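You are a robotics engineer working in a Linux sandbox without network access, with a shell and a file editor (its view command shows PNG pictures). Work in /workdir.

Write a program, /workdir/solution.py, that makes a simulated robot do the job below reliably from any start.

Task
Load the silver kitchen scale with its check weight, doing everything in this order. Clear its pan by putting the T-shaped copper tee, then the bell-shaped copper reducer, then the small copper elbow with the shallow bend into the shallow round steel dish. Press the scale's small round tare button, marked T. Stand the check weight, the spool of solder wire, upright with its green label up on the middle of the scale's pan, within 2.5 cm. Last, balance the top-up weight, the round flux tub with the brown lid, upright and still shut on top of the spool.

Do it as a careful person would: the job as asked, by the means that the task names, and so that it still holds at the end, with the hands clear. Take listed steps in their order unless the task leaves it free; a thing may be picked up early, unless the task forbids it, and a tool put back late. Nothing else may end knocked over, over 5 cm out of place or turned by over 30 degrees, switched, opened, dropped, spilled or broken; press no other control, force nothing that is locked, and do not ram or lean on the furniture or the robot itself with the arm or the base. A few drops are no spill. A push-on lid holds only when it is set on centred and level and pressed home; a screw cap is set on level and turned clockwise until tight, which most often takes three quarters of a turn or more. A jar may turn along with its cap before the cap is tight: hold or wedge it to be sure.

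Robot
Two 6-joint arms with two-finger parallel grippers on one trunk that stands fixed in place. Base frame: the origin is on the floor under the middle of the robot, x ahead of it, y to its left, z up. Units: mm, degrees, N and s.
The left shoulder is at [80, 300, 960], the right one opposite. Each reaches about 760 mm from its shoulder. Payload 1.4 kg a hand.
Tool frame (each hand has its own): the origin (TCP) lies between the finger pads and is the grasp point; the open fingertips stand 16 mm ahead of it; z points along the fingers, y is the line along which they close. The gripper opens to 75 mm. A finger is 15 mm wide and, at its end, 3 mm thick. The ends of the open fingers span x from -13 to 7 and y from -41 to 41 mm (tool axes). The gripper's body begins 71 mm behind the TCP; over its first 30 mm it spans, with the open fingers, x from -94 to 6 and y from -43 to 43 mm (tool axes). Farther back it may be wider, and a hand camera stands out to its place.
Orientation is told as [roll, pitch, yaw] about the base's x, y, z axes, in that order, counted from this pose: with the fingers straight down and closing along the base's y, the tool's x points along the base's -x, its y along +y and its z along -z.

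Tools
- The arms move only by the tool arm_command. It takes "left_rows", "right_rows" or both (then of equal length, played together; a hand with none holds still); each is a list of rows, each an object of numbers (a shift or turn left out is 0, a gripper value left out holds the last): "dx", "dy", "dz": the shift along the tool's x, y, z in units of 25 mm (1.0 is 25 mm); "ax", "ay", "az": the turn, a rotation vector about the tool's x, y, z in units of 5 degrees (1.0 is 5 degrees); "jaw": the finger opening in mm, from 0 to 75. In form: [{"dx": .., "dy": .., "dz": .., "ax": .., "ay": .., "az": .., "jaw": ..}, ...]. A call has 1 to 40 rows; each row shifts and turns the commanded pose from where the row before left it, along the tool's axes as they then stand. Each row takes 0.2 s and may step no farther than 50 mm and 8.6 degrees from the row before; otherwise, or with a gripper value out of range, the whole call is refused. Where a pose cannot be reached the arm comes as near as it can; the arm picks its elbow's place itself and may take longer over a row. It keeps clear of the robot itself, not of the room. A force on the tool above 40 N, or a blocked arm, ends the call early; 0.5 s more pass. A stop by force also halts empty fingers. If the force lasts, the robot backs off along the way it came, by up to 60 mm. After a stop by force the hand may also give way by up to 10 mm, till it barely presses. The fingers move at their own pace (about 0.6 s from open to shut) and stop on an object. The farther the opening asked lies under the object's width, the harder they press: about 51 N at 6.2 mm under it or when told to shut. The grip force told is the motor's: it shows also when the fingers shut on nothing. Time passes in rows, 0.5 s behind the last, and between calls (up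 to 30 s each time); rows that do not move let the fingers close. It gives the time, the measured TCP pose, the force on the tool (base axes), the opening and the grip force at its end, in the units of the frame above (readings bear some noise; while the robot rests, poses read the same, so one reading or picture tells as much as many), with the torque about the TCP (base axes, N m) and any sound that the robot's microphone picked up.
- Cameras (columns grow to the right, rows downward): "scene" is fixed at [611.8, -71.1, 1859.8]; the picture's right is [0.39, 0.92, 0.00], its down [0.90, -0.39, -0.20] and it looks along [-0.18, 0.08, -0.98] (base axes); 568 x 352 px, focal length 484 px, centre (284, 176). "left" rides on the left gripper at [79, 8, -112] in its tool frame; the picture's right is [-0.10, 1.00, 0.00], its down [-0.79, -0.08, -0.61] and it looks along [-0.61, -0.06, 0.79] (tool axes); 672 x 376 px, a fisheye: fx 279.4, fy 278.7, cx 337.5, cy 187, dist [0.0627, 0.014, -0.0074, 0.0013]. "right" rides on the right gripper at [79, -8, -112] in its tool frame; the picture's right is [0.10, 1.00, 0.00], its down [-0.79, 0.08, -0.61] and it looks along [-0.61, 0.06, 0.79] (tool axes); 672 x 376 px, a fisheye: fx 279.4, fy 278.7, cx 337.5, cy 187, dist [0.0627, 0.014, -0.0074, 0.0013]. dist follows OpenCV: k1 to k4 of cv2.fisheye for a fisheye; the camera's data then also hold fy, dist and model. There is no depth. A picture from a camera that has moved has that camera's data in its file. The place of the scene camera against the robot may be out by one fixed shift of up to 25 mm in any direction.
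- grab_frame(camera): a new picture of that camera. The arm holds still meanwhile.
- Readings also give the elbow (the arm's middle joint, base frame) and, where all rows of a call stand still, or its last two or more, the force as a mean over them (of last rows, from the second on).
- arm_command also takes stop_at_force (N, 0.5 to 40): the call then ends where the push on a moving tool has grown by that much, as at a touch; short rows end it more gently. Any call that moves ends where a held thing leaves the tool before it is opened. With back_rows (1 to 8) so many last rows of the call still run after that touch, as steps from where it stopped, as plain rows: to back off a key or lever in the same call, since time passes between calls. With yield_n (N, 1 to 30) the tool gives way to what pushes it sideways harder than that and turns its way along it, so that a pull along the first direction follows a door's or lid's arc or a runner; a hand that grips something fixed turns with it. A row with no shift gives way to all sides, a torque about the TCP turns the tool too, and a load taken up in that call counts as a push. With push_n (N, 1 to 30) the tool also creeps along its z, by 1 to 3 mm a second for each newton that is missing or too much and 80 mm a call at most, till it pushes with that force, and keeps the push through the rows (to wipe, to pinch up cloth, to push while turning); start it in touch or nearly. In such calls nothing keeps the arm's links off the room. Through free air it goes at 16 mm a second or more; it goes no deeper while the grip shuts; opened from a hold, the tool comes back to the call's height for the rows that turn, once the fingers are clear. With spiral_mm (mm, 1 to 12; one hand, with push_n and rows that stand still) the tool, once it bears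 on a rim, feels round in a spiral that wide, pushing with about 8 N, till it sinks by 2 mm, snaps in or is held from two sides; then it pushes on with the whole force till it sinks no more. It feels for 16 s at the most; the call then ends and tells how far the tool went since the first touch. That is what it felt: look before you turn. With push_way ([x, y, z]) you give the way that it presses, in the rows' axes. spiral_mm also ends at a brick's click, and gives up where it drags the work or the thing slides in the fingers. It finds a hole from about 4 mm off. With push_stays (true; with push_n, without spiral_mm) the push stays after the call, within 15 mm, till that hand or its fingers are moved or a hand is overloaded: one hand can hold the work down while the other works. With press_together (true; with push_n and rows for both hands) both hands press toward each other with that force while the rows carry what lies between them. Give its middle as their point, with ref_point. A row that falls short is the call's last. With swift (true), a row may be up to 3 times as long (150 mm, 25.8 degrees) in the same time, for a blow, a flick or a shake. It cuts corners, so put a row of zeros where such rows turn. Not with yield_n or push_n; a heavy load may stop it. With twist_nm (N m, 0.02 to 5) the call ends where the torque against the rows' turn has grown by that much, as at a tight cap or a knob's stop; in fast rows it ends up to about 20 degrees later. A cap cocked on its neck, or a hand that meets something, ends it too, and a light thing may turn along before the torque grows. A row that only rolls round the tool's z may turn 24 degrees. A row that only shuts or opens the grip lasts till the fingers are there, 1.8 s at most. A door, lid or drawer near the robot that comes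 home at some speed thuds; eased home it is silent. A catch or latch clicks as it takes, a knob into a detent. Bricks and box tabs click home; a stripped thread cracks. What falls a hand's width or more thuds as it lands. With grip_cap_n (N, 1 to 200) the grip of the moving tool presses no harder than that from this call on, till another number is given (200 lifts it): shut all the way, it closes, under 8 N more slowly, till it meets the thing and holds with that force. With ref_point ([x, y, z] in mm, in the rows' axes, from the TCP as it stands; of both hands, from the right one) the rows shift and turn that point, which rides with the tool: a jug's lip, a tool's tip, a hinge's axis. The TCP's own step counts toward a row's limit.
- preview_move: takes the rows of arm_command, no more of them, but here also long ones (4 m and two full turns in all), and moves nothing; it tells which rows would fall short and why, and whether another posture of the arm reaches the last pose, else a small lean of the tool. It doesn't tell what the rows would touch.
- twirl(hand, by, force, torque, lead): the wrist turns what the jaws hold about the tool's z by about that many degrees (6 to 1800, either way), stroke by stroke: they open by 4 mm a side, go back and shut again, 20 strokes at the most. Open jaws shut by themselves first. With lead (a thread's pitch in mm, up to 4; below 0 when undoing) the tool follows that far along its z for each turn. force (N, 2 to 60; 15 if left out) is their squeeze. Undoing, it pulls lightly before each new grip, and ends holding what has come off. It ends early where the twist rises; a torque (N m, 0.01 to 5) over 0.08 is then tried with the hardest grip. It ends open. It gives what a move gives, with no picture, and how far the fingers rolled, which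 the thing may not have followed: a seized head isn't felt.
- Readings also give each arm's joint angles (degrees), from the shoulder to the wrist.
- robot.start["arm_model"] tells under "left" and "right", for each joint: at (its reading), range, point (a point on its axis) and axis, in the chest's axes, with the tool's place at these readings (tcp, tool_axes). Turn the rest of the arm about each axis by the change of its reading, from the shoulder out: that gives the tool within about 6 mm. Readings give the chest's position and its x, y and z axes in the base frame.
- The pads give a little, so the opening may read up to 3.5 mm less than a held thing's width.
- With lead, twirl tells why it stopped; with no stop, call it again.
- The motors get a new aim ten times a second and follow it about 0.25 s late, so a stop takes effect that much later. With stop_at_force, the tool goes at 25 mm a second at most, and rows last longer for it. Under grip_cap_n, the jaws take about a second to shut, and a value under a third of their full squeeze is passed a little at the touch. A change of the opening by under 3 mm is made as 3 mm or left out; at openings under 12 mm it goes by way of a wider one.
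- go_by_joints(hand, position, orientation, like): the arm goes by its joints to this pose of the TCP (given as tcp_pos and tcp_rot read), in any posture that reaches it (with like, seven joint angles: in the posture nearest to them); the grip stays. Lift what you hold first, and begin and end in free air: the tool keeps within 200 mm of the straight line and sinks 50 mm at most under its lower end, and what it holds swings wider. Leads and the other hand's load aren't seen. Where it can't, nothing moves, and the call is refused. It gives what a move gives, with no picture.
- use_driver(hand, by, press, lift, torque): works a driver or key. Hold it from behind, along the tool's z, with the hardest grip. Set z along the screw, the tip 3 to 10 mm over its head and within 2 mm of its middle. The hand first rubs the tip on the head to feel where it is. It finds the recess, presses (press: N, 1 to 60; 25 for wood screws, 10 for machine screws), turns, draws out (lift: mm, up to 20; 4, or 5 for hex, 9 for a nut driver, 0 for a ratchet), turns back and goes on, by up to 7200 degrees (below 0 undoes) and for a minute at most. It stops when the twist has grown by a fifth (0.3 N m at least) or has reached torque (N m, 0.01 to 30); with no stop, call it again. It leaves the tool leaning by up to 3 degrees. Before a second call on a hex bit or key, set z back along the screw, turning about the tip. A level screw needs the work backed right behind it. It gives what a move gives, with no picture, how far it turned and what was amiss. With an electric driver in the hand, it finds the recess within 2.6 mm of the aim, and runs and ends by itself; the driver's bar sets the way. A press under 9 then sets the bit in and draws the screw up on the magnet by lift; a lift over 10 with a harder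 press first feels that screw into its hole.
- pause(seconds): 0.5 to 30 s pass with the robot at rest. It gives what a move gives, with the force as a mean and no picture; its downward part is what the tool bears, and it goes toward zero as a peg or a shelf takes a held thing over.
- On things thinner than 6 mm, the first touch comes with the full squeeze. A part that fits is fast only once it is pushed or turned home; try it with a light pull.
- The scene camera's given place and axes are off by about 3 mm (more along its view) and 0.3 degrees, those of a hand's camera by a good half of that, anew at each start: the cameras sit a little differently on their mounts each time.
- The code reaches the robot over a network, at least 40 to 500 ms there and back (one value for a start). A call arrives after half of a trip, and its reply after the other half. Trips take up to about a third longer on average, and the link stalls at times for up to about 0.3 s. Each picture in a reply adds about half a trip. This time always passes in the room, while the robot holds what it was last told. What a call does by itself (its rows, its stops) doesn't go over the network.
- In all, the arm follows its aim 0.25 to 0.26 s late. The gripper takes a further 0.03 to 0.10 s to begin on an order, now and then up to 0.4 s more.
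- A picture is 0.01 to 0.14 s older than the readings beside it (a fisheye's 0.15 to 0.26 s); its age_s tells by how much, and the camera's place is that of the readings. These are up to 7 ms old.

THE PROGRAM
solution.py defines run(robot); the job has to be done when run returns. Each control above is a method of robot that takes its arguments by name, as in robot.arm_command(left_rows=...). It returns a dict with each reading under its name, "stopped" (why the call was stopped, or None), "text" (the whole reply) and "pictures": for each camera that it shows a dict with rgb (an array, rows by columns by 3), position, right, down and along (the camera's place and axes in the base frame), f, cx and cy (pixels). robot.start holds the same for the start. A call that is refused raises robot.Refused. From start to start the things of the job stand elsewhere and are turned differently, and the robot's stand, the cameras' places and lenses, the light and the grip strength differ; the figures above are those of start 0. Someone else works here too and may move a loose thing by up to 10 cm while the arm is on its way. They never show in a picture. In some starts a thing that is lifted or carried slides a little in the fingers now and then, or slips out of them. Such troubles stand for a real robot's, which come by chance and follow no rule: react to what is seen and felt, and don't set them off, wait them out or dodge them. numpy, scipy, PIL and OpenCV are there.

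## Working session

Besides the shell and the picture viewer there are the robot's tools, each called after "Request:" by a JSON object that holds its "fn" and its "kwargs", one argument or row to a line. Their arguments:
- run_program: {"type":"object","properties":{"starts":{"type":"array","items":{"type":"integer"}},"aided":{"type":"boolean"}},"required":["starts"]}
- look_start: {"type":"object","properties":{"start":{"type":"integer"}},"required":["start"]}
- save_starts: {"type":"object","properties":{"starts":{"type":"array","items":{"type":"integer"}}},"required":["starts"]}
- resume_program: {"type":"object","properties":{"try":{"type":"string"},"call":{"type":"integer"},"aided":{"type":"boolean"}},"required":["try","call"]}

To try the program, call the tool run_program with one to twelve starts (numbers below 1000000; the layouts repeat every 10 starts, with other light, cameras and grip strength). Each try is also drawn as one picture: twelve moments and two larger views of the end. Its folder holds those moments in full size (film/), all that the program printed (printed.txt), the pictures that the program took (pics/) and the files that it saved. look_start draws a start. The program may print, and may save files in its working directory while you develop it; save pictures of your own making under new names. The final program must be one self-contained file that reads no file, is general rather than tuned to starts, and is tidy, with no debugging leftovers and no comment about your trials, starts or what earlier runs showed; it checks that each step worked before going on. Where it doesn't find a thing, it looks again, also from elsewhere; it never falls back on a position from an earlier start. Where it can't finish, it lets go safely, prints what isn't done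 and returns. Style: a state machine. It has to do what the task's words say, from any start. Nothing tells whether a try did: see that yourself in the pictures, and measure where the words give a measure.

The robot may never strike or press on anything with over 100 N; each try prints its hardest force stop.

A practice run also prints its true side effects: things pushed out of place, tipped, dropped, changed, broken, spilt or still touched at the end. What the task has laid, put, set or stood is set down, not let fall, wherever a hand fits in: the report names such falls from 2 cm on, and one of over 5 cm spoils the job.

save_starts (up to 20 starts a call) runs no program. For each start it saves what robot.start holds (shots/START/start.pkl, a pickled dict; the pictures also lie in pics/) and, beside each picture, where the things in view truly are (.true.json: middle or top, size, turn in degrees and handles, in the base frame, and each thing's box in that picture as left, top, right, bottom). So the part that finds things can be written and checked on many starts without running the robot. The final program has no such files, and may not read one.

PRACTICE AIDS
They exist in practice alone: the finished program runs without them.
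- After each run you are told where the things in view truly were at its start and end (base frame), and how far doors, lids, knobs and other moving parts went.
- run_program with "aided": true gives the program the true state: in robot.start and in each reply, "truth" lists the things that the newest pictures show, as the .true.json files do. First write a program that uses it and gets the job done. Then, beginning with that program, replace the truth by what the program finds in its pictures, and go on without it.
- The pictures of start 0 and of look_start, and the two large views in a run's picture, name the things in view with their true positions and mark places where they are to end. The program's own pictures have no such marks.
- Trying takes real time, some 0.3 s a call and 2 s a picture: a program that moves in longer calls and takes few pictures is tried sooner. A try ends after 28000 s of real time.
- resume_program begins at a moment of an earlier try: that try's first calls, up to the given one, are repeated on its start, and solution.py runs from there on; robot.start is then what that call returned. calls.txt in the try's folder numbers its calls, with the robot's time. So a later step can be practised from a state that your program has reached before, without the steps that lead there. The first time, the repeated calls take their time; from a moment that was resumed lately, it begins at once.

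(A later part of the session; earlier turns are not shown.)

Request:
{"fn": "run_program", "kwargs": {
  "starts": [480,481,482,483,484,485,486,487,488,489]
}}

```text
start 480: the program ran to its end; ended at 264 s after 119 calls; force stops 0; side effects: none; picture: runs/049_start480/film.png
truly, at the start (base frame, mm): copper tee middle [608.0, 67.0, 919.0], turned 90.0 degrees; steel parts dish middle [646.0, 214.0, 911.0], turned 170.0 degrees; copper reducer coupling middle [619.0, -33.0, 942.0], turned -18.0 degrees; shallow copper elbow middle [545.0, 75.0, 917.0], turned 90.0 degrees; kitchen scale tare button middle [474.0, -35.0, 909.0], slid to -0.0 (shut 0.0, open 2.0); solder wire spool middle [556.0, -214.0, 911.0], turned 90.0 degrees; kitchen scale pan top [578.0, 20.0, 908.0], turned -90.0 degrees; flux tub middle [460.0, 210.0, 908.0], turned 90.0 degrees; flux tub lid middle [460.0, 210.0, 924.0], turned 90.0 degrees; eighth bend of the thin copper strip middle [420.0, 541.0, 890.0], turned to -0.0 degrees (shut 0.0, open 70.0); seventh bend of the thin copper strip middle [457.0, 542.0, 890.0], turned to -0.0 degrees (shut 0.0, open 70.0); sixth bend of the thin copper strip middle [493.0, 542.0, 890.0], turned to -0.0 degrees (shut 0.0, open 70.0); fifth bend of the thin copper strip middle [529.0, 543.0, 890.0], turned to -0.0 degrees (shut 0.0, open 70.0); thin copper strip middle [565.0, 543.0, 890.0], turned 90.0 degrees; kitchen scale middle [560.0, 20.0, 899.0], turned -90.0 degrees; fourth bend of the thin copper strip middle [601.0, 544.0, 890.0], turned to -0.0 degrees (shut 0.0, open 70.0)
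truly, at the end (base frame, mm): copper tee middle [661.0, 245.0, 915.0], turned 115.0 degrees; steel parts dish middle [646.0, 214.0, 911.0], turned 170.0 degrees; copper reducer coupling middle [673.0, 190.0, 938.0], turned -21.0 degrees; shallow copper elbow middle [620.0, 206.0, 913.0], turned 52.0 degrees; kitchen scale tare button middle [474.0, -35.0, 909.0], slid to -0.0 (shut 0.0, open 2.0); solder wire spool middle [557.0, 12.0, 929.0], turned 115.0 degrees; kitchen scale pan top [578.0, 20.0, 908.0], turned -90.0 degrees; flux tub middle [584.0, 27.0, 968.0], turned 79.0 degrees
truly, parts that move: kitchen scale tare button slides from 0 (shut) to 2 (open) mm: -0 at the start, -0 to 2 on the way, -0 at the end; eighth bend of the thin copper strip turns from 0 (shut) to 70 (open) degrees: -0 at the start, -0 to -0 on the way, -0 at the end; seventh bend of the thin copper strip turns from 0 (shut) to 70 (open) degrees: -0 at the start, -0 to -0 on the way, -0 at the end; sixth bend of the thin copper strip turns from 0 (shut) to 70 (open) degrees: -0 at the start, -0 to -0 on the way, -0 at the end; fifth bend of the thin copper strip turns from 0 (shut) to 70 (open) degrees: -0 at the start, -0 to -0 on the way, -0 at the end; fourth bend of the thin copper strip turns from 0 (shut) to 70 (open) degrees: -0 at the start, -0 to -0 on the way, -0 at the end; third bend of the thin copper strip turns from 0 (shut) to 70 (open) degrees: -0 at the start, -0 to -0 on the way, -0 at the end; second bend of the thin copper strip turns from 0 (shut) to 70 (open) degrees: -0 at the start, -0 to -0 on the way, -0 at the end
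The job is done.

start 481: the program ran to its end; ended at 297 s after 119 calls; force stops 0; side effects: none; picture: runs/049_start481/film.png
truly, at the start (base frame, mm): copper tee middle [558.0, 117.0, 919.0], turned 90.0 degrees; steel parts dish middle [589.0, 258.0, 911.0], turned 81.0 degrees; copper reducer coupling middle [472.0, 39.0, 942.0], turned 70.0 degrees; shallow copper elbow middle [495.0, 125.0, 917.0], turned 90.0 degrees; kitchen scale tare button middle [424.0, 15.0, 909.0], slid to -0.0 (shut 0.0, open 2.0); solder wire spool middle [490.0, -142.0, 911.0], turned 90.0 degrees; kitchen scale pan top [528.0, 70.0, 908.0], turned -90.0 degrees; flux tub middle [410.0, 260.0, 908.0], turned 90.0 degrees; flux tub lid middle [410.0, 260.0, 924.0], turned 90.0 degrees; kitchen scale middle [510.0, 70.0, 899.0], turned -90.0 degrees; tape measure middle [660.0, -130.0, 923.0], turned 120.0 degrees; eighth bend of the thin copper strip middle [370.0, 591.0, 890.0], turned to -0.0 degrees (shut 0.0, open 70.0); seventh bend of the thin copper strip middle [407.0, 592.0, 890.0], turned to -0.0 degrees (shut 0.0, open 70.0); sixth bend of the thin copper strip middle [443.0, 592.0, 890.0], turned to -0.0 degrees (shut 0.0, open 70.0); fifth bend of the thin copper strip middle [479.0, 593.0, 890.0], turned to -0.0 degrees (shut 0.0, open 70.0); thin copper strip middle [515.0, 593.0, 890.0], turned 90.0 degrees
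truly, at the end (base frame, mm): copper tee middle [604.0, 286.0, 915.0], turned 87.0 degrees; steel parts dish middle [589.0, 258.0, 911.0], turned 81.0 degrees; copper reducer coupling middle [590.0, 234.0, 938.0], turned 94.0 degrees; shallow copper elbow middle [560.0, 265.0, 913.0], turned 67.0 degrees; kitchen scale tare button middle [424.0, 15.0, 909.0], slid to -0.0 (shut 0.0, open 2.0); solder wire spool middle [510.0, 59.0, 929.0], turned 125.0 degrees; kitchen scale pan top [528.0, 70.0, 908.0], turned -90.0 degrees; flux tub middle [534.0, 78.0, 968.0], turned 76.0 degrees; flux tub lid middle [534.0, 78.0, 984.0], turned 76.0 degrees
truly, parts that move: kitchen scale tare button slides from 0 (shut) to 2 (open) mm: -0 at the start, -0 to 2 on the way, -0 at the end; eighth bend of the thin copper strip turns from 0 (shut) to 70 (open) degrees: -0 at the start, -0 to -0 on the way, -0 at the end; seventh bend of the thin copper strip turns from 0 (shut) to 70 (open) degrees: -0 at the start, -0 to -0 on the way, -0 at the end; sixth bend of the thin copper strip turns from 0 (shut) to 70 (open) degrees: -0 at the start, -0 to -0 on the way, -0 at the end; fifth bend of the thin copper strip turns from 0 (shut) to 70 (open) degrees: -0 at the start, -0 to -0 on the way, -0 at the end; fourth bend of the thin copper strip turns from 0 (shut) to 70 (open) degrees: -0 at the start, -0 to -0 on the way, -0 at the end; third bend of the thin copper strip turns from 0 (shut) to 70 (open) degrees: -0 at the start, -0 to -0 on the way, -0 at the end; first bend of the thin copper strip turns from 0 (shut) to 70 (open) degrees: -0 at the start, -0 to -0 on the way, -0 at the end
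The job is done.

start 482: the program ran to its end; ended at 263 s after 116 calls; force stops 0; side effects: none; picture: runs/049_start482/film.png
truly, at the start (base frame, mm): copper tee middle [558.0, 67.0, 919.0], turned 90.0 degrees; steel parts dish middle [544.0, 206.0, 911.0], turned 174.0 degrees; copper reducer coupling middle [467.0, -2.0, 942.0], turned 96.0 degrees; shallow copper elbow middle [495.0, 75.0, 917.0], turned 90.0 degrees; kitchen scale tare button middle [424.0, -35.0, 909.0], slid to -0.0 (shut 0.0, open 2.0); solder wire spool middle [520.0, -207.0, 911.0], turned 90.0 degrees; kitchen scale pan top [528.0, 20.0, 908.0], turned -90.0 degrees; flux tub middle [410.0, 210.0, 908.0], turned 90.0 degrees; flux tub lid middle [410.0, 210.0, 924.0], turned 90.0 degrees; eighth bend of the thin copper strip middle [370.0, 541.0, 890.0], turned to -0.0 degrees (shut 0.0, open 70.0); seventh bend of the thin copper strip middle [407.0, 542.0, 890.0], turned to -0.0 degrees (shut 0.0, open 70.0); sixth bend of the thin copper strip middle [443.0, 542.0, 890.0], turned to -0.0 degrees (shut 0.0, open 70.0); fifth bend of the thin copper strip middle [479.0, 543.0, 890.0], turned to -0.0 degrees (shut 0.0, open 70.0); thin copper strip middle [515.0, 543.0, 890.0], turned 90.0 degrees; fourth bend of the thin copper strip middle [551.0, 544.0, 890.0], turned to -0.0 degrees (shut 0.0, open 70.0); kitchen scale middle [510.0, 20.0, 899.0], turned -90.0 degrees
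truly, at the end (base frame, mm): copper tee middle [563.0, 233.0, 915.0], turned 81.0 degrees; steel parts dish middle [544.0, 206.0, 911.0], turned 174.0 degrees; copper reducer coupling middle [557.0, 177.0, 938.0], turned 79.0 degrees; shallow copper elbow middle [517.0, 206.0, 913.0], turned 61.0 degrees; kitchen scale tare button middle [424.0, -35.0, 909.0], slid to -0.0 (shut 0.0, open 2.0); solder wire spool middle [511.0, 11.0, 929.0], turned 123.0 degrees; kitchen scale pan top [528.0, 20.0, 908.0], turned -90.0 degrees; flux tub middle [539.0, 29.0, 968.0], turned 79.0 degrees; eighth bend of the thin copper strip middle [370.0, 541.0, 890.0], turned to -0.0 degrees (shut 0.0, open 70.0); seventh bend of the thin copper strip middle [407.0, 542.0, 890.0], turned to -0.0 degrees (shut 0.0, open 70.0); sixth bend of the thin copper strip middle [443.0, 542.0, 890.0], turned to -0.0 degrees (shut 0.0, open 70.0); first bend of the large copper sheet middle [578.0, 600.0, 890.0], turned to -0.0 degrees (shut 0.0, open 45.0)
truly, parts that move: kitchen scale tare button slides from 0 (shut) to 2 (open) mm: -0 at the start, -0 to 2 on the way, -0 at the end; eighth bend of the thin copper strip turns from 0 (shut) to 70 (open) degrees: -0 at the start, -0 to -0 on the way, -0 at the end; seventh bend of the thin copper strip turns from 0 (shut) to 70 (open) degrees: -0 at the start, -0 to -0 on the way, -0 at the end; sixth bend of the thin copper strip turns from 0 (shut) to 70 (open) degrees: -0 at the start, -0 to -0 on the way, -0 at the end; fifth bend of the thin copper strip turns from 0 (shut) to 70 (open) degrees: -0 at the start, -0 to -0 on the way, -0 at the end; fourth bend of the thin copper strip turns from 0 (shut) to 70 (open) degrees: -0 at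 the start, -0 to -0 on the way, -0 at the end; third bend of the thin copper strip turns from 0 (shut) to 70 (open) degrees: -0 at the start, -0 to -0 on the way, -0 at the end; second bend of the thin copper strip turns from 0 (shut) to 70 (open) degrees: -0 at the start, -0 to -0 on the way, -0 at the end
The job is done.

start 483: the program ran to its end; ended at 388 s after 154 calls; force stops 0; side effects: none; picture: runs/049_start483/film.png
truly, at the start (base frame, mm): copper tee middle [558.0, 117.0, 919.0], turned 90.0 degrees; steel parts dish middle [654.0, 261.0, 911.0], turned -108.0 degrees; copper reducer coupling middle [493.0, 49.0, 942.0], turned 173.0 degrees; shallow copper elbow middle [495.0, 125.0, 917.0], turned 90.0 degrees; kitchen scale tare button middle [424.0, 15.0, 909.0], slid to -0.0 (shut 0.0, open 2.0); solder wire spool middle [447.0, -133.0, 911.0], turned 90.0 degrees; kitchen scale pan top [528.0, 70.0, 908.0], turned -90.0 degrees; flux tub middle [410.0, 260.0, 908.0], turned 90.0 degrees; flux tub lid middle [410.0, 260.0, 924.0], turned 90.0 degrees; kitchen scale middle [510.0, 70.0, 899.0], turned -90.0 degrees; tape measure middle [660.0, -130.0, 923.0], turned 120.0 degrees; eighth bend of the thin copper strip middle [370.0, 591.0, 890.0], turned to -0.0 degrees (shut 0.0, open 70.0); seventh bend of the thin copper strip middle [407.0, 592.0, 890.0], turned to -0.0 degrees (shut 0.0, open 70.0); sixth bend of the thin copper strip middle [443.0, 592.0, 890.0], turned to -0.0 degrees (shut 0.0, open 70.0); fifth bend of the thin copper strip middle [479.0, 593.0, 890.0], turned to -0.0 degrees (shut 0.0, open 70.0); thin copper strip middle [515.0, 593.0, 890.0], turned 90.0 degrees
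truly, at the end (base frame, mm): copper tee middle [670.0, 296.0, 915.0], turned 107.0 degrees; steel parts dish middle [654.0, 261.0, 911.0], turned -108.0 degrees; copper reducer coupling middle [668.0, 235.0, 938.0], turned -164.0 degrees; shallow copper elbow middle [626.0, 254.0, 913.0], turned 62.0 degrees; kitchen scale tare button middle [424.0, 15.0, 909.0], slid to -0.0 (shut 0.0, open 2.0); solder wire spool middle [512.0, 60.0, 929.0], turned 108.0 degrees; kitchen scale pan top [528.0, 70.0, 908.0], turned -90.0 degrees; flux tub middle [541.0, 68.0, 968.0], turned 70.0 degrees; kitchen scale middle [510.0, 70.0, 899.0], turned -90.0 degrees; flux tub lid middle [541.0, 68.0, 984.0], turned 70.0 degrees
truly, parts that move: kitchen scale tare button slides from 0 (shut) to 2 (open) mm: -0 at the start, -0 to 2 on the way, -0 at the end; eighth bend of the thin copper strip turns from 0 (shut) to 70 (open) degrees: -0 at the start, -0 to -0 on the way, -0 at the end; seventh bend of the thin copper strip turns from 0 (shut) to 70 (open) degrees: -0 at the start, -0 to -0 on the way, -0 at the end; sixth bend of the thin copper strip turns from 0 (shut) to 70 (open) degrees: -0 at the start, -0 to -0 on the way, -0 at the end; fifth bend of the thin copper strip turns from 0 (shut) to 70 (open) degrees: -0 at the start, -0 to -0 on the way, -0 at the end; fourth bend of the thin copper strip turns from 0 (shut) to 70 (open) degrees: -0 at the start, -0 to -0 on the way, -0 at the end; third bend of the thin copper strip turns from 0 (shut) to 70 (open) degrees: -0 at the start, -0 to -0 on the way, -0 at the end; first bend of the thin copper strip turns from 0 (shut) to 70 (open) degrees: -0 at the start, -0 to -0 on the way, -0 at the end
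The job is done.

start 484: the program ran to its end; ended at 357 s after 169 calls; force stops 0; side effects: none; picture: runs/049_start484/film.png
truly, at the start (base frame, mm): copper tee middle [558.0, 67.0, 919.0], turned 90.0 degrees; steel parts dish middle [562.0, 217.0, 911.0], turned -113.0 degrees; copper reducer coupling middle [500.0, -4.0, 942.0], turned 32.0 degrees; shallow copper elbow middle [495.0, 75.0, 917.0], turned 90.0 degrees; kitchen scale tare button middle [424.0, -35.0, 909.0], slid to -0.0 (shut 0.0, open 2.0); solder wire spool middle [467.0, -161.0, 911.0], turned 90.0 degrees; kitchen scale pan top [528.0, 20.0, 908.0], turned -90.0 degrees; flux tub middle [410.0, 210.0, 908.0], turned 90.0 degrees; flux tub lid middle [410.0, 210.0, 924.0], turned 90.0 degrees; eighth bend of the thin copper strip middle [370.0, 541.0, 890.0], turned to -0.0 degrees (shut 0.0, open 70.0); seventh bend of the thin copper strip middle [407.0, 542.0, 890.0], turned to -0.0 degrees (shut 0.0, open 70.0); sixth bend of the thin copper strip middle [443.0, 542.0, 890.0], turned to -0.0 degrees (shut 0.0, open 70.0); fifth bend of the thin copper strip middle [479.0, 543.0, 890.0], turned to -0.0 degrees (shut 0.0, open 70.0); thin copper strip middle [515.0, 543.0, 890.0], turned 90.0 degrees; fourth bend of the thin copper strip middle [551.0, 544.0, 890.0], turned to -0.0 degrees (shut 0.0, open 70.0); kitchen scale middle [510.0, 20.0, 899.0], turned -90.0 degrees
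truly, at the end (base frame, mm): copper tee middle [577.0, 244.0, 915.0], turned 85.0 degrees; steel parts dish middle [562.0, 217.0, 911.0], turned -113.0 degrees; copper reducer coupling middle [574.0, 185.0, 938.0], turned 15.0 degrees; shallow copper elbow middle [536.0, 213.0, 913.0], turned 52.0 degrees; kitchen scale tare button middle [424.0, -35.0, 909.0], slid to -0.0 (shut 0.0, open 2.0); solder wire spool middle [513.0, 5.0, 929.0], turned 123.0 degrees; kitchen scale pan top [528.0, 20.0, 908.0], turned -90.0 degrees; flux tub middle [542.0, 20.0, 968.0], turned 81.0 degrees; eighth bend of the thin copper strip middle [370.0, 541.0, 890.0], turned to -0.0 degrees (shut 0.0, open 70.0); seventh bend of the thin copper strip middle [407.0, 542.0, 890.0], turned to -0.0 degrees (shut 0.0, open 70.0); sixth bend of the thin copper strip middle [443.0, 542.0, 890.0], turned to -0.0 degrees (shut 0.0, open 70.0); fifth bend of the thin copper strip middle [479.0, 543.0, 890.0], turned to -0.0 degrees (shut 0.0, open 70.0); thin copper strip middle [515.0, 543.0, 890.0], turned 90.0 degrees; fourth bend of the thin copper strip middle [551.0, 544.0, 890.0], turned to -0.0 degrees (shut 0.0, open 70.0); third bend of the thin copper strip middle [587.0, 544.0, 890.0], turned to -0.0 degrees (shut 0.0, open 70.0); first bend of the large copper sheet middle [578.0, 600.0, 890.0], turned to -0.0 degrees (shut 0.0, open 45.0)
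truly, parts that move: kitchen scale tare button slides from 0 (shut) to 2 (open) mm: -0 at the start, -0 to 2 on the way, -0 at the end; eighth bend of the thin copper strip turns from 0 (shut) to 70 (open) degrees: -0 at the start, -0 to -0 on the way, -0 at the end; seventh bend of the thin copper strip turns from 0 (shut) to 70 (open) degrees: -0 at the start, -0 to -0 on the way, -0 at the end; sixth bend of the thin copper strip turns from 0 (shut) to 70 (open) degrees: -0 at the start, -0 to -0 on the way, -0 at the end; fifth bend of the thin copper strip turns from 0 (shut) to 70 (open) degrees: -0 at the start, -0 to -0 on the way, -0 at the end; fourth bend of the thin copper strip turns from 0 (shut) to 70 (open) degrees: -0 at the start, -0 to -0 on the way, -0 at the end; third bend of the thin copper strip turns from 0 (shut) to 70 (open) degrees: -0 at the start, -0 to -0 on the way, -0 at the end; second bend of the thin copper strip turns from 0 (shut) to 70 (open) degrees: -0 at the start, -0 to -0 on the way, -0 at the end
Trouble in take (tub): the fingers shut to 72 mm instead of 74
The job is done.

start 485: the program ran to its end; ended at 334 s after 129 calls; force stops 0; side effects: copper tee was let fall 3 cm into its place; picture: runs/049_start485/film.png
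truly, at the start (base frame, mm): copper tee middle [558.0, 67.0, 919.0], turned 90.0 degrees; steel parts dish middle [634.0, 220.0, 911.0], turned -103.0 degrees; copper reducer coupling middle [545.0, -4.0, 942.0], turned -142.0 degrees; shallow copper elbow middle [495.0, 75.0, 917.0], turned 90.0 degrees; kitchen scale tare button middle [424.0, -35.0, 909.0], slid to -0.0 (shut 0.0, open 2.0); solder wire spool middle [445.0, -201.0, 911.0], turned 90.0 degrees; kitchen scale pan top [528.0, 20.0, 908.0], turned -90.0 degrees; flux tub middle [410.0, 210.0, 908.0], turned 90.0 degrees; flux tub lid middle [410.0, 210.0, 924.0], turned 90.0 degrees; eighth bend of the thin copper strip middle [370.0, 541.0, 890.0], turned to -0.0 degrees (shut 0.0, open 70.0); seventh bend of the thin copper strip middle [407.0, 542.0, 890.0], turned to -0.0 degrees (shut 0.0, open 70.0); sixth bend of the thin copper strip middle [443.0, 542.0, 890.0], turned to -0.0 degrees (shut 0.0, open 70.0); fifth bend of the thin copper strip middle [479.0, 543.0, 890.0], turned to -0.0 degrees (shut 0.0, open 70.0); thin copper strip middle [515.0, 543.0, 890.0], turned 90.0 degrees; fourth bend of the thin copper strip middle [551.0, 544.0, 890.0], turned to -0.0 degrees (shut 0.0, open 70.0); kitchen scale middle [510.0, 20.0, 899.0], turned -90.0 degrees
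truly, at the end (base frame, mm): copper tee middle [623.0, 189.0, 915.0], turned 92.0 degrees; steel parts dish middle [634.0, 220.0, 911.0], turned -103.0 degrees; copper reducer coupling middle [644.0, 239.0, 938.0], turned -110.0 degrees; shallow copper elbow middle [604.0, 222.0, 913.0], turned -87.0 degrees; kitchen scale tare button middle [424.0, -35.0, 909.0], slid to -0.0 (shut 0.0, open 2.0); solder wire spool middle [511.0, 12.0, 929.0], turned 119.0 degrees; kitchen scale pan top [528.0, 20.0, 908.0], turned -90.0 degrees; flux tub middle [546.0, 24.0, 968.0], turned 75.0 degrees; eighth bend of the thin copper strip middle [370.0, 541.0, 890.0], turned to -0.0 degrees (shut 0.0, open 70.0); seventh bend of the thin copper strip middle [407.0, 542.0, 890.0], turned to -0.0 degrees (shut 0.0, open 70.0); sixth bend of the thin copper strip middle [443.0, 542.0, 890.0], turned to -0.0 degrees (shut 0.0, open 70.0); fifth bend of the thin copper strip middle [479.0, 543.0, 890.0], turned to -0.0 degrees (shut 0.0, open 70.0); thin copper strip middle [515.0, 543.0, 890.0], turned 90.0 degrees; fourth bend of the thin copper strip middle [551.0, 544.0, 890.0], turned to -0.0 degrees (shut 0.0, open 70.0); third bend of the thin copper strip middle [587.0, 544.0, 890.0], turned to -0.0 degrees (shut 0.0, open 70.0); first bend of the large copper sheet middle [578.0, 600.0, 890.0], turned to -0.0 degrees (shut 0.0, open 45.0)
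truly, parts that move: kitchen scale tare button slides from 0 (shut) to 2 (open) mm: -0 at the start, -0 to 2 on the way, -0 at the end; eighth bend of the thin copper strip turns from 0 (shut) to 70 (open) degrees: -0 at the start, -0 to -0 on the way, -0 at the end; seventh bend of the thin copper strip turns from 0 (shut) to 70 (open) degrees: -0 at the start, -0 to -0 on the way, -0 at the end; sixth bend of the thin copper strip turns from 0 (shut) to 70 (open) degrees: -0 at the start, -0 to -0 on the way, -0 at the end; fifth bend of the thin copper strip turns from 0 (shut) to 70 (open) degrees: -0 at the start, -0 to -0 on the way, -0 at the end; fourth bend of the thin copper strip turns from 0 (shut) to 70 (open) degrees: -0 at the start, -0 to -0 on the way, -0 at the end; third bend of the thin copper strip turns from 0 (shut) to 70 (open) degrees: -0 at the start, -0 to -0 on the way, -0 at the end; second bend of the thin copper strip turns from 0 (shut) to 70 (open) degrees: -0 at the start, -0 to -0 on the way, -0 at the end
Trouble in carry (tee): stopped in row 13 (left hand): the held thing left the tool
Trouble in lift (elbow): stopped in row 9 (left hand): the held thing left the tool
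The job is done.

start 486: the program ran to its end; ended at 280 s after 116 calls; force stops 0; side effects: none; picture: runs/049_start486/film.png
truly, at the start (base frame, mm): copper tee middle [608.0, 17.0, 919.0], turned 90.0 degrees; steel parts dish middle [664.0, 170.0, 911.0], turned -123.0 degrees; copper reducer coupling middle [509.0, -55.0, 942.0], turned 103.0 degrees; shallow copper elbow middle [545.0, 25.0, 917.0], turned 90.0 degrees; kitchen scale tare button middle [474.0, -85.0, 909.0], slid to -0.0 (shut 0.0, open 2.0); solder wire spool middle [461.0, -267.0, 911.0], turned 90.0 degrees; kitchen scale pan top [578.0, -30.0, 908.0], turned -90.0 degrees; flux tub middle [460.0, 160.0, 908.0], turned 90.0 degrees; flux tub lid middle [460.0, 160.0, 924.0], turned 90.0 degrees; eighth bend of the thin copper strip middle [420.0, 491.0, 890.0], turned to -0.0 degrees (shut 0.0, open 70.0); seventh bend of the thin copper strip middle [457.0, 492.0, 890.0], turned to -0.0 degrees (shut 0.0, open 70.0); sixth bend of the thin copper strip middle [493.0, 492.0, 890.0], turned to -0.0 degrees (shut 0.0, open 70.0); fifth bend of the thin copper strip middle [529.0, 493.0, 890.0], turned to -0.0 degrees (shut 0.0, open 70.0); thin copper strip middle [565.0, 493.0, 890.0], turned 90.0 degrees; fourth bend of the thin copper strip middle [601.0, 494.0, 890.0], turned to -0.0 degrees (shut 0.0, open 70.0); kitchen scale middle [560.0, -30.0, 899.0], turned -90.0 degrees
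truly, at the end (base frame, mm): copper tee middle [689.0, 196.0, 915.0], turned 104.0 degrees; steel parts dish middle [664.0, 170.0, 911.0], turned -123.0 degrees; copper reducer coupling middle [666.0, 141.0, 938.0], turned 111.0 degrees; shallow copper elbow middle [648.0, 173.0, 913.0], turned 73.0 degrees; kitchen scale tare button middle [474.0, -85.0, 909.0], slid to -0.0 (shut 0.0, open 2.0); solder wire spool middle [562.0, -33.0, 929.0], turned 114.0 degrees; kitchen scale pan top [578.0, -30.0, 908.0], turned -90.0 degrees; flux tub middle [596.0, -16.0, 968.0], turned 58.0 degrees; eighth bend of the thin copper strip middle [420.0, 491.0, 890.0], turned to -0.0 degrees (shut 0.0, open 70.0); seventh bend of the thin copper strip middle [457.0, 492.0, 890.0], turned to -0.0 degrees (shut 0.0, open 70.0); sixth bend of the thin copper strip middle [493.0, 492.0, 890.0], turned to -0.0 degrees (shut 0.0, open 70.0); fifth bend of the thin copper strip middle [529.0, 493.0, 890.0], turned to -0.0 degrees (shut 0.0, open 70.0); thin copper strip middle [565.0, 493.0, 890.0], turned 90.0 degrees; fourth bend of the thin copper strip middle [601.0, 494.0, 890.0], turned to -0.0 degrees (shut 0.0, open 70.0); third bend of the thin copper strip middle [637.0, 494.0, 890.0], turned to -0.0 degrees (shut 0.0, open 70.0); first bend of the large copper sheet middle [628.0, 550.0, 890.0], turned to -0.0 degrees (shut 0.0, open 45.0)
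truly, parts that move: kitchen scale tare button slides from 0 (shut) to 2 (open) mm: -0 at the start, -0 to 2 on the way, -0 at the end; eighth bend of the thin copper strip turns from 0 (shut) to 70 (open) degrees: -0 at the start, -0 to -0 on the way, -0 at the end; seventh bend of the thin copper strip turns from 0 (shut) to 70 (open) degrees: -0 at the start, -0 to -0 on the way, -0 at the end; sixth bend of the thin copper strip turns from 0 (shut) to 70 (open) degrees: -0 at the start, -0 to -0 on the way, -0 at the end; fifth bend of the thin copper strip turns from 0 (shut) to 70 (open) degrees: -0 at the start, -0 to -0 on the way, -0 at the end; fourth bend of the thin copper strip turns from 0 (shut) to 70 (open) degrees: -0 at the start, -0 to -0 on the way, -0 at the end; third bend of the thin copper strip turns from 0 (shut) to 70 (open) degrees: -0 at the start, -0 to -0 on the way, -0 at the end; second bend of the thin copper strip turns from 0 (shut) to 70 (open) degrees: -0 at the start, -0 to -0 on the way, -0 at the end
The job is done.

start 487: the program ran to its end; ended at 262 s after 115 calls; force stops 0; side effects: none; picture: runs/049_start487/film.png
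truly, at the start (base frame, mm): copper tee middle [508.0, 17.0, 919.0], turned 90.0 degrees; steel parts dish middle [588.0, 169.0, 911.0], turned -18.0 degrees; copper reducer coupling middle [441.0, -59.0, 942.0], turned 24.0 degrees; shallow copper elbow middle [445.0, 25.0, 917.0], turned 90.0 degrees; kitchen scale tare button middle [374.0, -85.0, 909.0], slid to -0.0 (shut 0.0, open 2.0); solder wire spool middle [461.0, -259.0, 911.0], turned 90.0 degrees; kitchen scale pan top [478.0, -30.0, 908.0], turned -90.0 degrees; flux tub middle [360.0, 160.0, 908.0], turned 90.0 degrees; eighth bend of the thin copper strip middle [320.0, 491.0, 890.0], turned to -0.0 degrees (shut 0.0, open 70.0); seventh bend of the thin copper strip middle [357.0, 492.0, 890.0], turned to -0.0 degrees (shut 0.0, open 70.0); sixth bend of the thin copper strip middle [393.0, 492.0, 890.0], turned to -0.0 degrees (shut 0.0, open 70.0); fifth bend of the thin copper strip middle [429.0, 493.0, 890.0], turned to -0.0 degrees (shut 0.0, open 70.0); thin copper strip middle [465.0, 493.0, 890.0], turned 90.0 degrees; tape measure middle [610.0, -230.0, 923.0], turned 120.0 degrees; fourth bend of the thin copper strip middle [501.0, 494.0, 890.0], turned to -0.0 degrees (shut 0.0, open 70.0); first bend of the large copper sheet middle [528.0, 550.0, 890.0], turned to -0.0 degrees (shut 0.0, open 45.0)
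truly, at the end (base frame, mm): copper tee middle [608.0, 188.0, 915.0], turned 77.0 degrees; steel parts dish middle [588.0, 169.0, 911.0], turned -18.0 degrees; copper reducer coupling middle [581.0, 138.0, 938.0], turned 49.0 degrees; shallow copper elbow middle [556.0, 176.0, 913.0], turned 51.0 degrees; kitchen scale tare button middle [374.0, -85.0, 909.0], slid to -0.0 (shut 0.0, open 2.0); solder wire spool middle [459.0, -38.0, 929.0], turned 118.0 degrees; kitchen scale pan top [478.0, -30.0, 908.0], turned -90.0 degrees; flux tub middle [488.0, -23.0, 968.0], turned 78.0 degrees; tape measure middle [610.0, -230.0, 923.0], turned 120.0 degrees; kitchen scale middle [460.0, -30.0, 899.0], turned -90.0 degrees; flux tub lid middle [488.0, -23.0, 984.0], turned 78.0 degrees
truly, parts that move: kitchen scale tare button slides from 0 (shut) to 2 (open) mm: -0 at the start, -0 to 2 on the way, -0 at the end; eighth bend of the thin copper strip turns from 0 (shut) to 70 (open) degrees: -0 at the start, -0 to -0 on the way, -0 at the end; seventh bend of the thin copper strip turns from 0 (shut) to 70 (open) degrees: -0 at the start, -0 to -0 on the way, -0 at the end; sixth bend of the thin copper strip turns from 0 (shut) to 70 (open) degrees: -0 at the start, -0 to -0 on the way, -0 at the end; fifth bend of the thin copper strip turns from 0 (shut) to 70 (open) degrees: -0 at the start, -0 to -0 on the way, -0 at the end; fourth bend of the thin copper strip turns from 0 (shut) to 70 (open) degrees: -0 at the start, -0 to -0 on the way, -0 at the end; first bend of the large copper sheet turns from 0 (shut) to 45 (open) degrees: -0 at the start, -0 to -0 on the way, -0 at the end; first bend of the thin copper strip turns from 0 (shut) to 70 (open) degrees: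 -0 at the start, -0 to -0 on the way, -0 at the end
The job is done.

start 488: the program ran to its end; ended at 281 s after 120 calls; force stops 0; side effects: none; picture: runs/049_start488/film.png
truly, at the start (base frame, mm): copper tee middle [558.0, 17.0, 919.0], turned 90.0 degrees; steel parts dish middle [655.0, 181.0, 911.0], turned 10.0 degrees; copper reducer coupling middle [477.0, -60.0, 942.0], turned 177.0 degrees; shallow copper elbow middle [495.0, 25.0, 917.0], turned 90.0 degrees; kitchen scale tare button middle [424.0, -85.0, 909.0], slid to -0.0 (shut 0.0, open 2.0); solder wire spool middle [506.0, -228.0, 911.0], turned 90.0 degrees; kitchen scale pan top [528.0, -30.0, 908.0], turned -90.0 degrees; flux tub middle [410.0, 160.0, 908.0], turned 90.0 degrees; flux tub lid middle [410.0, 160.0, 924.0], turned 90.0 degrees; eighth bend of the thin copper strip middle [370.0, 491.0, 890.0], turned to -0.0 degrees (shut 0.0, open 70.0); seventh bend of the thin copper strip middle [407.0, 492.0, 890.0], turned to -0.0 degrees (shut 0.0, open 70.0); sixth bend of the thin copper strip middle [443.0, 492.0, 890.0], turned to -0.0 degrees (shut 0.0, open 70.0); fifth bend of the thin copper strip middle [479.0, 493.0, 890.0], turned to -0.0 degrees (shut 0.0, open 70.0); thin copper strip middle [515.0, 493.0, 890.0], turned 90.0 degrees; fourth bend of the thin copper strip middle [551.0, 494.0, 890.0], turned to -0.0 degrees (shut 0.0, open 70.0); kitchen scale middle [510.0, -30.0, 899.0], turned -90.0 degrees
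truly, at the end (base frame, mm): copper tee middle [677.0, 204.0, 915.0], turned 98.0 degrees; steel parts dish middle [655.0, 181.0, 911.0], turned 10.0 degrees; copper reducer coupling middle [651.0, 152.0, 938.0], turned -157.0 degrees; shallow copper elbow middle [629.0, 196.0, 913.0], turned 58.0 degrees; kitchen scale tare button middle [424.0, -85.0, 909.0], slid to -0.0 (shut 0.0, open 2.0); solder wire spool middle [510.0, -39.0, 929.0], turned 120.0 degrees; kitchen scale pan top [528.0, -30.0, 908.0], turned -90.0 degrees; flux tub middle [536.0, -21.0, 968.0], turned 77.0 degrees; eighth bend of the thin copper strip middle [370.0, 491.0, 890.0], turned to -0.0 degrees (shut 0.0, open 70.0); seventh bend of the thin copper strip middle [407.0, 492.0, 890.0], turned to -0.0 degrees (shut 0.0, open 70.0); sixth bend of the thin copper strip middle [443.0, 492.0, 890.0], turned to -0.0 degrees (shut 0.0, open 70.0); fifth bend of the thin copper strip middle [479.0, 493.0, 890.0], turned to -0.0 degrees (shut 0.0, open 70.0); thin copper strip middle [515.0, 493.0, 890.0], turned 90.0 degrees; fourth bend of the thin copper strip middle [551.0, 494.0, 890.0], turned to -0.0 degrees (shut 0.0, open 70.0); third bend of the thin copper strip middle [587.0, 494.0, 890.0], turned to -0.0 degrees (shut 0.0, open 70.0); first bend of the large copper sheet middle [578.0, 550.0, 890.0], turned to -0.0 degrees (shut 0.0, open 45.0)
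truly, parts that move: kitchen scale tare button slides from 0 (shut) to 2 (open) mm: -0 at the start, -0 to 2 on the way, -0 at the end; eighth bend of the thin copper strip turns from 0 (shut) to 70 (open) degrees: -0 at the start, -0 to -0 on the way, -0 at the end; seventh bend of the thin copper strip turns from 0 (shut) to 70 (open) degrees: -0 at the start, -0 to -0 on the way, -0 at the end; sixth bend of the thin copper strip turns from 0 (shut) to 70 (open) degrees: -0 at the start, -0 to -0 on the way, -0 at the end; fifth bend of the thin copper strip turns from 0 (shut) to 70 (open) degrees: -0 at the start, -0 to -0 on the way, -0 at the end; fourth bend of the thin copper strip turns from 0 (shut) to 70 (open) degrees: -0 at the start, -0 to -0 on the way, -0 at the end; third bend of the thin copper strip turns from 0 (shut) to 70 (open) degrees: -0 at the start, -0 to -0 on the way, -0 at the end; first bend of the thin copper strip turns from 0 (shut) to 70 (open) degrees: -0 at the start, -0 to -0 on the way, -0 at the end
Found the reducer in a new pose.
The job is done.

start 489: the program ran to its end; ended at 258 s after 116 calls; force stops 0; side effects: none; picture: runs/049_start489/film.png
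truly, at the start (base frame, mm): copper tee middle [558.0, 67.0, 919.0], turned 90.0 degrees; steel parts dish middle [563.0, 235.0, 911.0], turned 67.0 degrees; copper reducer coupling middle [460.0, -34.0, 942.0], turned 44.0 degrees; shallow copper elbow middle [495.0, 75.0, 917.0], turned 90.0 degrees; kitchen scale tare button middle [424.0, -35.0, 909.0], slid to -0.0 (shut 0.0, open 2.0); solder wire spool middle [434.0, -247.0, 911.0], turned 90.0 degrees; kitchen scale pan top [528.0, 20.0, 908.0], turned -90.0 degrees; flux tub middle [410.0, 210.0, 908.0], turned 90.0 degrees; flux tub lid middle [410.0, 210.0, 924.0], turned 90.0 degrees; eighth bend of the thin copper strip middle [370.0, 541.0, 890.0], turned to -0.0 degrees (shut 0.0, open 70.0); seventh bend of the thin copper strip middle [407.0, 542.0, 890.0], turned to -0.0 degrees (shut 0.0, open 70.0); sixth bend of the thin copper strip middle [443.0, 542.0, 890.0], turned to -0.0 degrees (shut 0.0, open 70.0); fifth bend of the thin copper strip middle [479.0, 543.0, 890.0], turned to -0.0 degrees (shut 0.0, open 70.0); thin copper strip middle [515.0, 543.0, 890.0], turned 90.0 degrees; kitchen scale middle [510.0, 20.0, 899.0], turned -90.0 degrees; fourth bend of the thin copper strip middle [551.0, 544.0, 890.0], turned to -0.0 degrees (shut 0.0, open 70.0)
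truly, at the end (base frame, mm): copper tee middle [574.0, 268.0, 915.0], turned 93.0 degrees; steel parts dish middle [563.0, 235.0, 911.0], turned 67.0 degrees; copper reducer coupling middle [582.0, 212.0, 938.0], turned 74.0 degrees; shallow copper elbow middle [531.0, 226.0, 913.0], turned 58.0 degrees; kitchen scale tare button middle [424.0, -35.0, 909.0], slid to -0.0 (shut 0.0, open 2.0); solder wire spool middle [513.0, 16.0, 929.0], turned 118.0 degrees; kitchen scale pan top [528.0, 20.0, 908.0], turned -90.0 degrees; flux tub middle [543.0, 30.0, 968.0], turned 78.0 degrees
truly, parts that move: kitchen scale tare button slides from 0 (shut) to 2 (open) mm: -0 at the start, -0 to 2 on the way, -0 at the end; eighth bend of the thin copper strip turns from 0 (shut) to 70 (open) degrees: -0 at the start, -0 to -0 on the way, -0 at the end; seventh bend of the thin copper strip turns from 0 (shut) to 70 (open) degrees: -0 at the start, -0 to -0 on the way, -0 at the end; sixth bend of the thin copper strip turns from 0 (shut) to 70 (open) degrees: -0 at the start, -0 to -0 on the way, -0 at the end; fifth bend of the thin copper strip turns from 0 (shut) to 70 (open) degrees: -0 at the start, -0 to -0 on the way, -0 at the end; fourth bend of the thin copper strip turns from 0 (shut) to 70 (open) degrees: -0 at the start, -0 to -0 on the way, -0 at the end; third bend of the thin copper strip turns from 0 (shut) to 70 (open) degrees: -0 at the start, -0 to -0 on the way, -0 at the end; first bend of the thin copper strip turns from 0 (shut) to 70 (open) degrees: -0 at the start, -0 to -0 on the way, -0 at the end
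The job is done.
```

View /workdir/runs/049_start484/film.png

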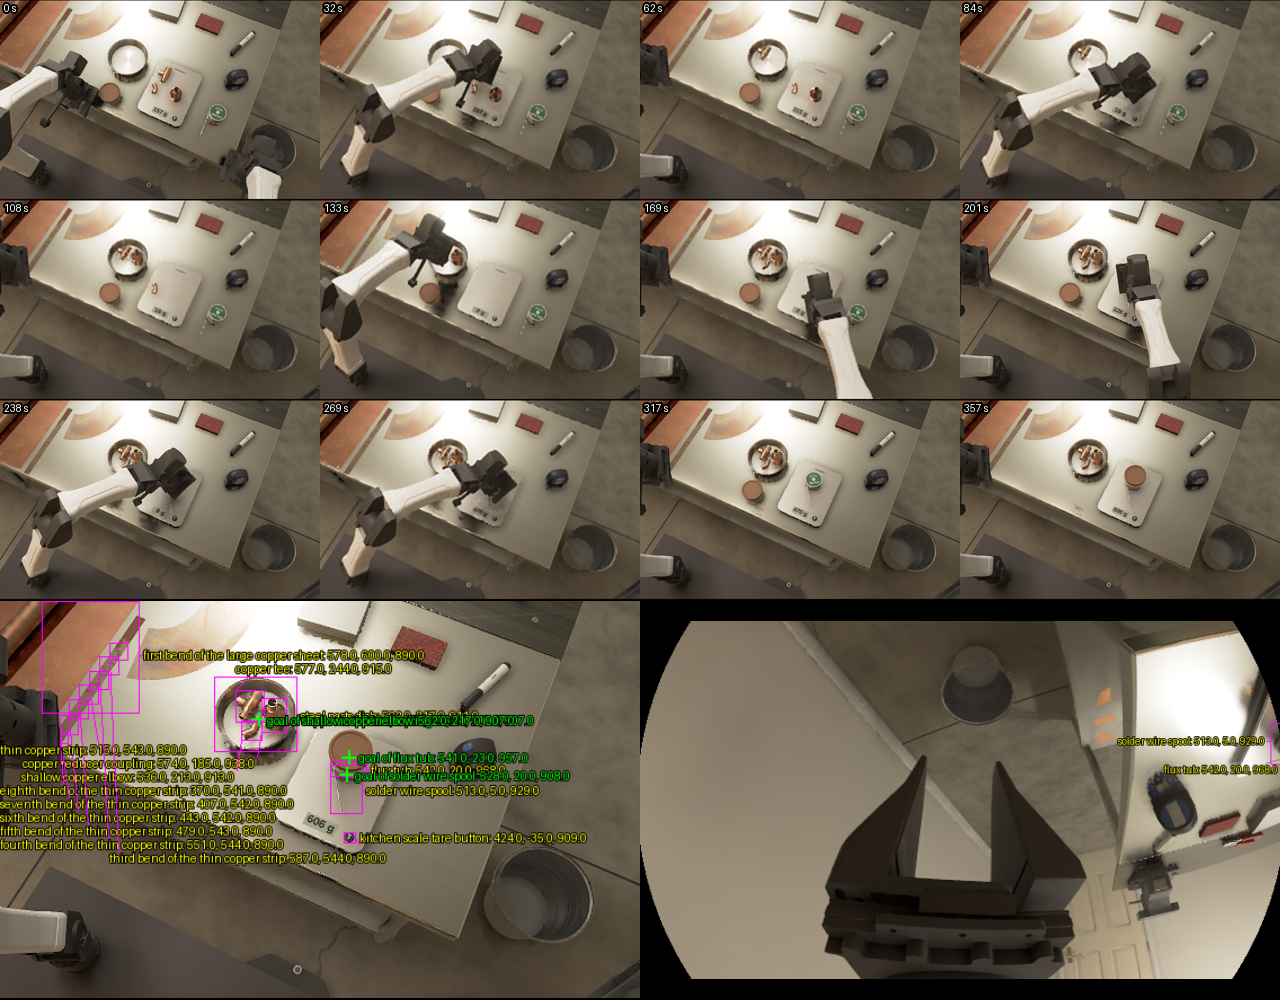

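```bash
cd /workdir; for s in 483 484; do ls runs/049_start$s/pics/*.png | sed 's/.*pics\///; s/.png//; s/_left/L/; s/_right/R/; s/_scene/S/' | tr '\n' ' '; echo; done
```

```text
000L 000R 000S 004S 007L 009L 012L 015L 019L 022L 024L 027L 032L 035S 038L 040L 043L 047L 050L 052L 057L 060S 063L 065L 068L 071L 074L 076L 081L 084S 086L 087S 089L 090S 092L 097S 099L 102L 104L 107L 110L 112L 116L 119S 121L 123L 126L 129L 131L 133L 138L 140S 142L 144L 147L 150L 152L 154L 159L 161S 163L 165L 167L 171L 173L 175L 179L 182L 184S 
000L 000R 000S 004S 007L 009L 012L 014L 018L 021L 023L 028L 031S 034L 036L 039L 043L 046L 048L 051L 056L 059S 062L 064L 067L 070L 073L 075L 080L 083S 085R 088R 090R 092R 097S 099R 102R 104R 107R 110R 112R 113S 117R 120S 122L 124L 127L 130L 132L 133S 135L 136S 140L 143S 145L 147L 150L 153L 155L 157L 158S 162L 164S 166L 168L 170L 176S 178L 180L 182L 186L 188L 190L 194L 196L 199S 
```

```bash
cd /workdir && cp versions/src_048/*.py src/ && cat src/[a-z]_*.py > solution.py && cmp solution.py versions/final_048.py && echo same; for s in 470 471 472 473 474 475 476 477 478 479; do echo -n "$s:$(ls runs/048_start$s/pics/*scene.png | wc -l) "; done
```

```text
same
470:10 471:8 472:9 473:11 474:10 475:10 476:10 477:9 478:9 479:11 
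```

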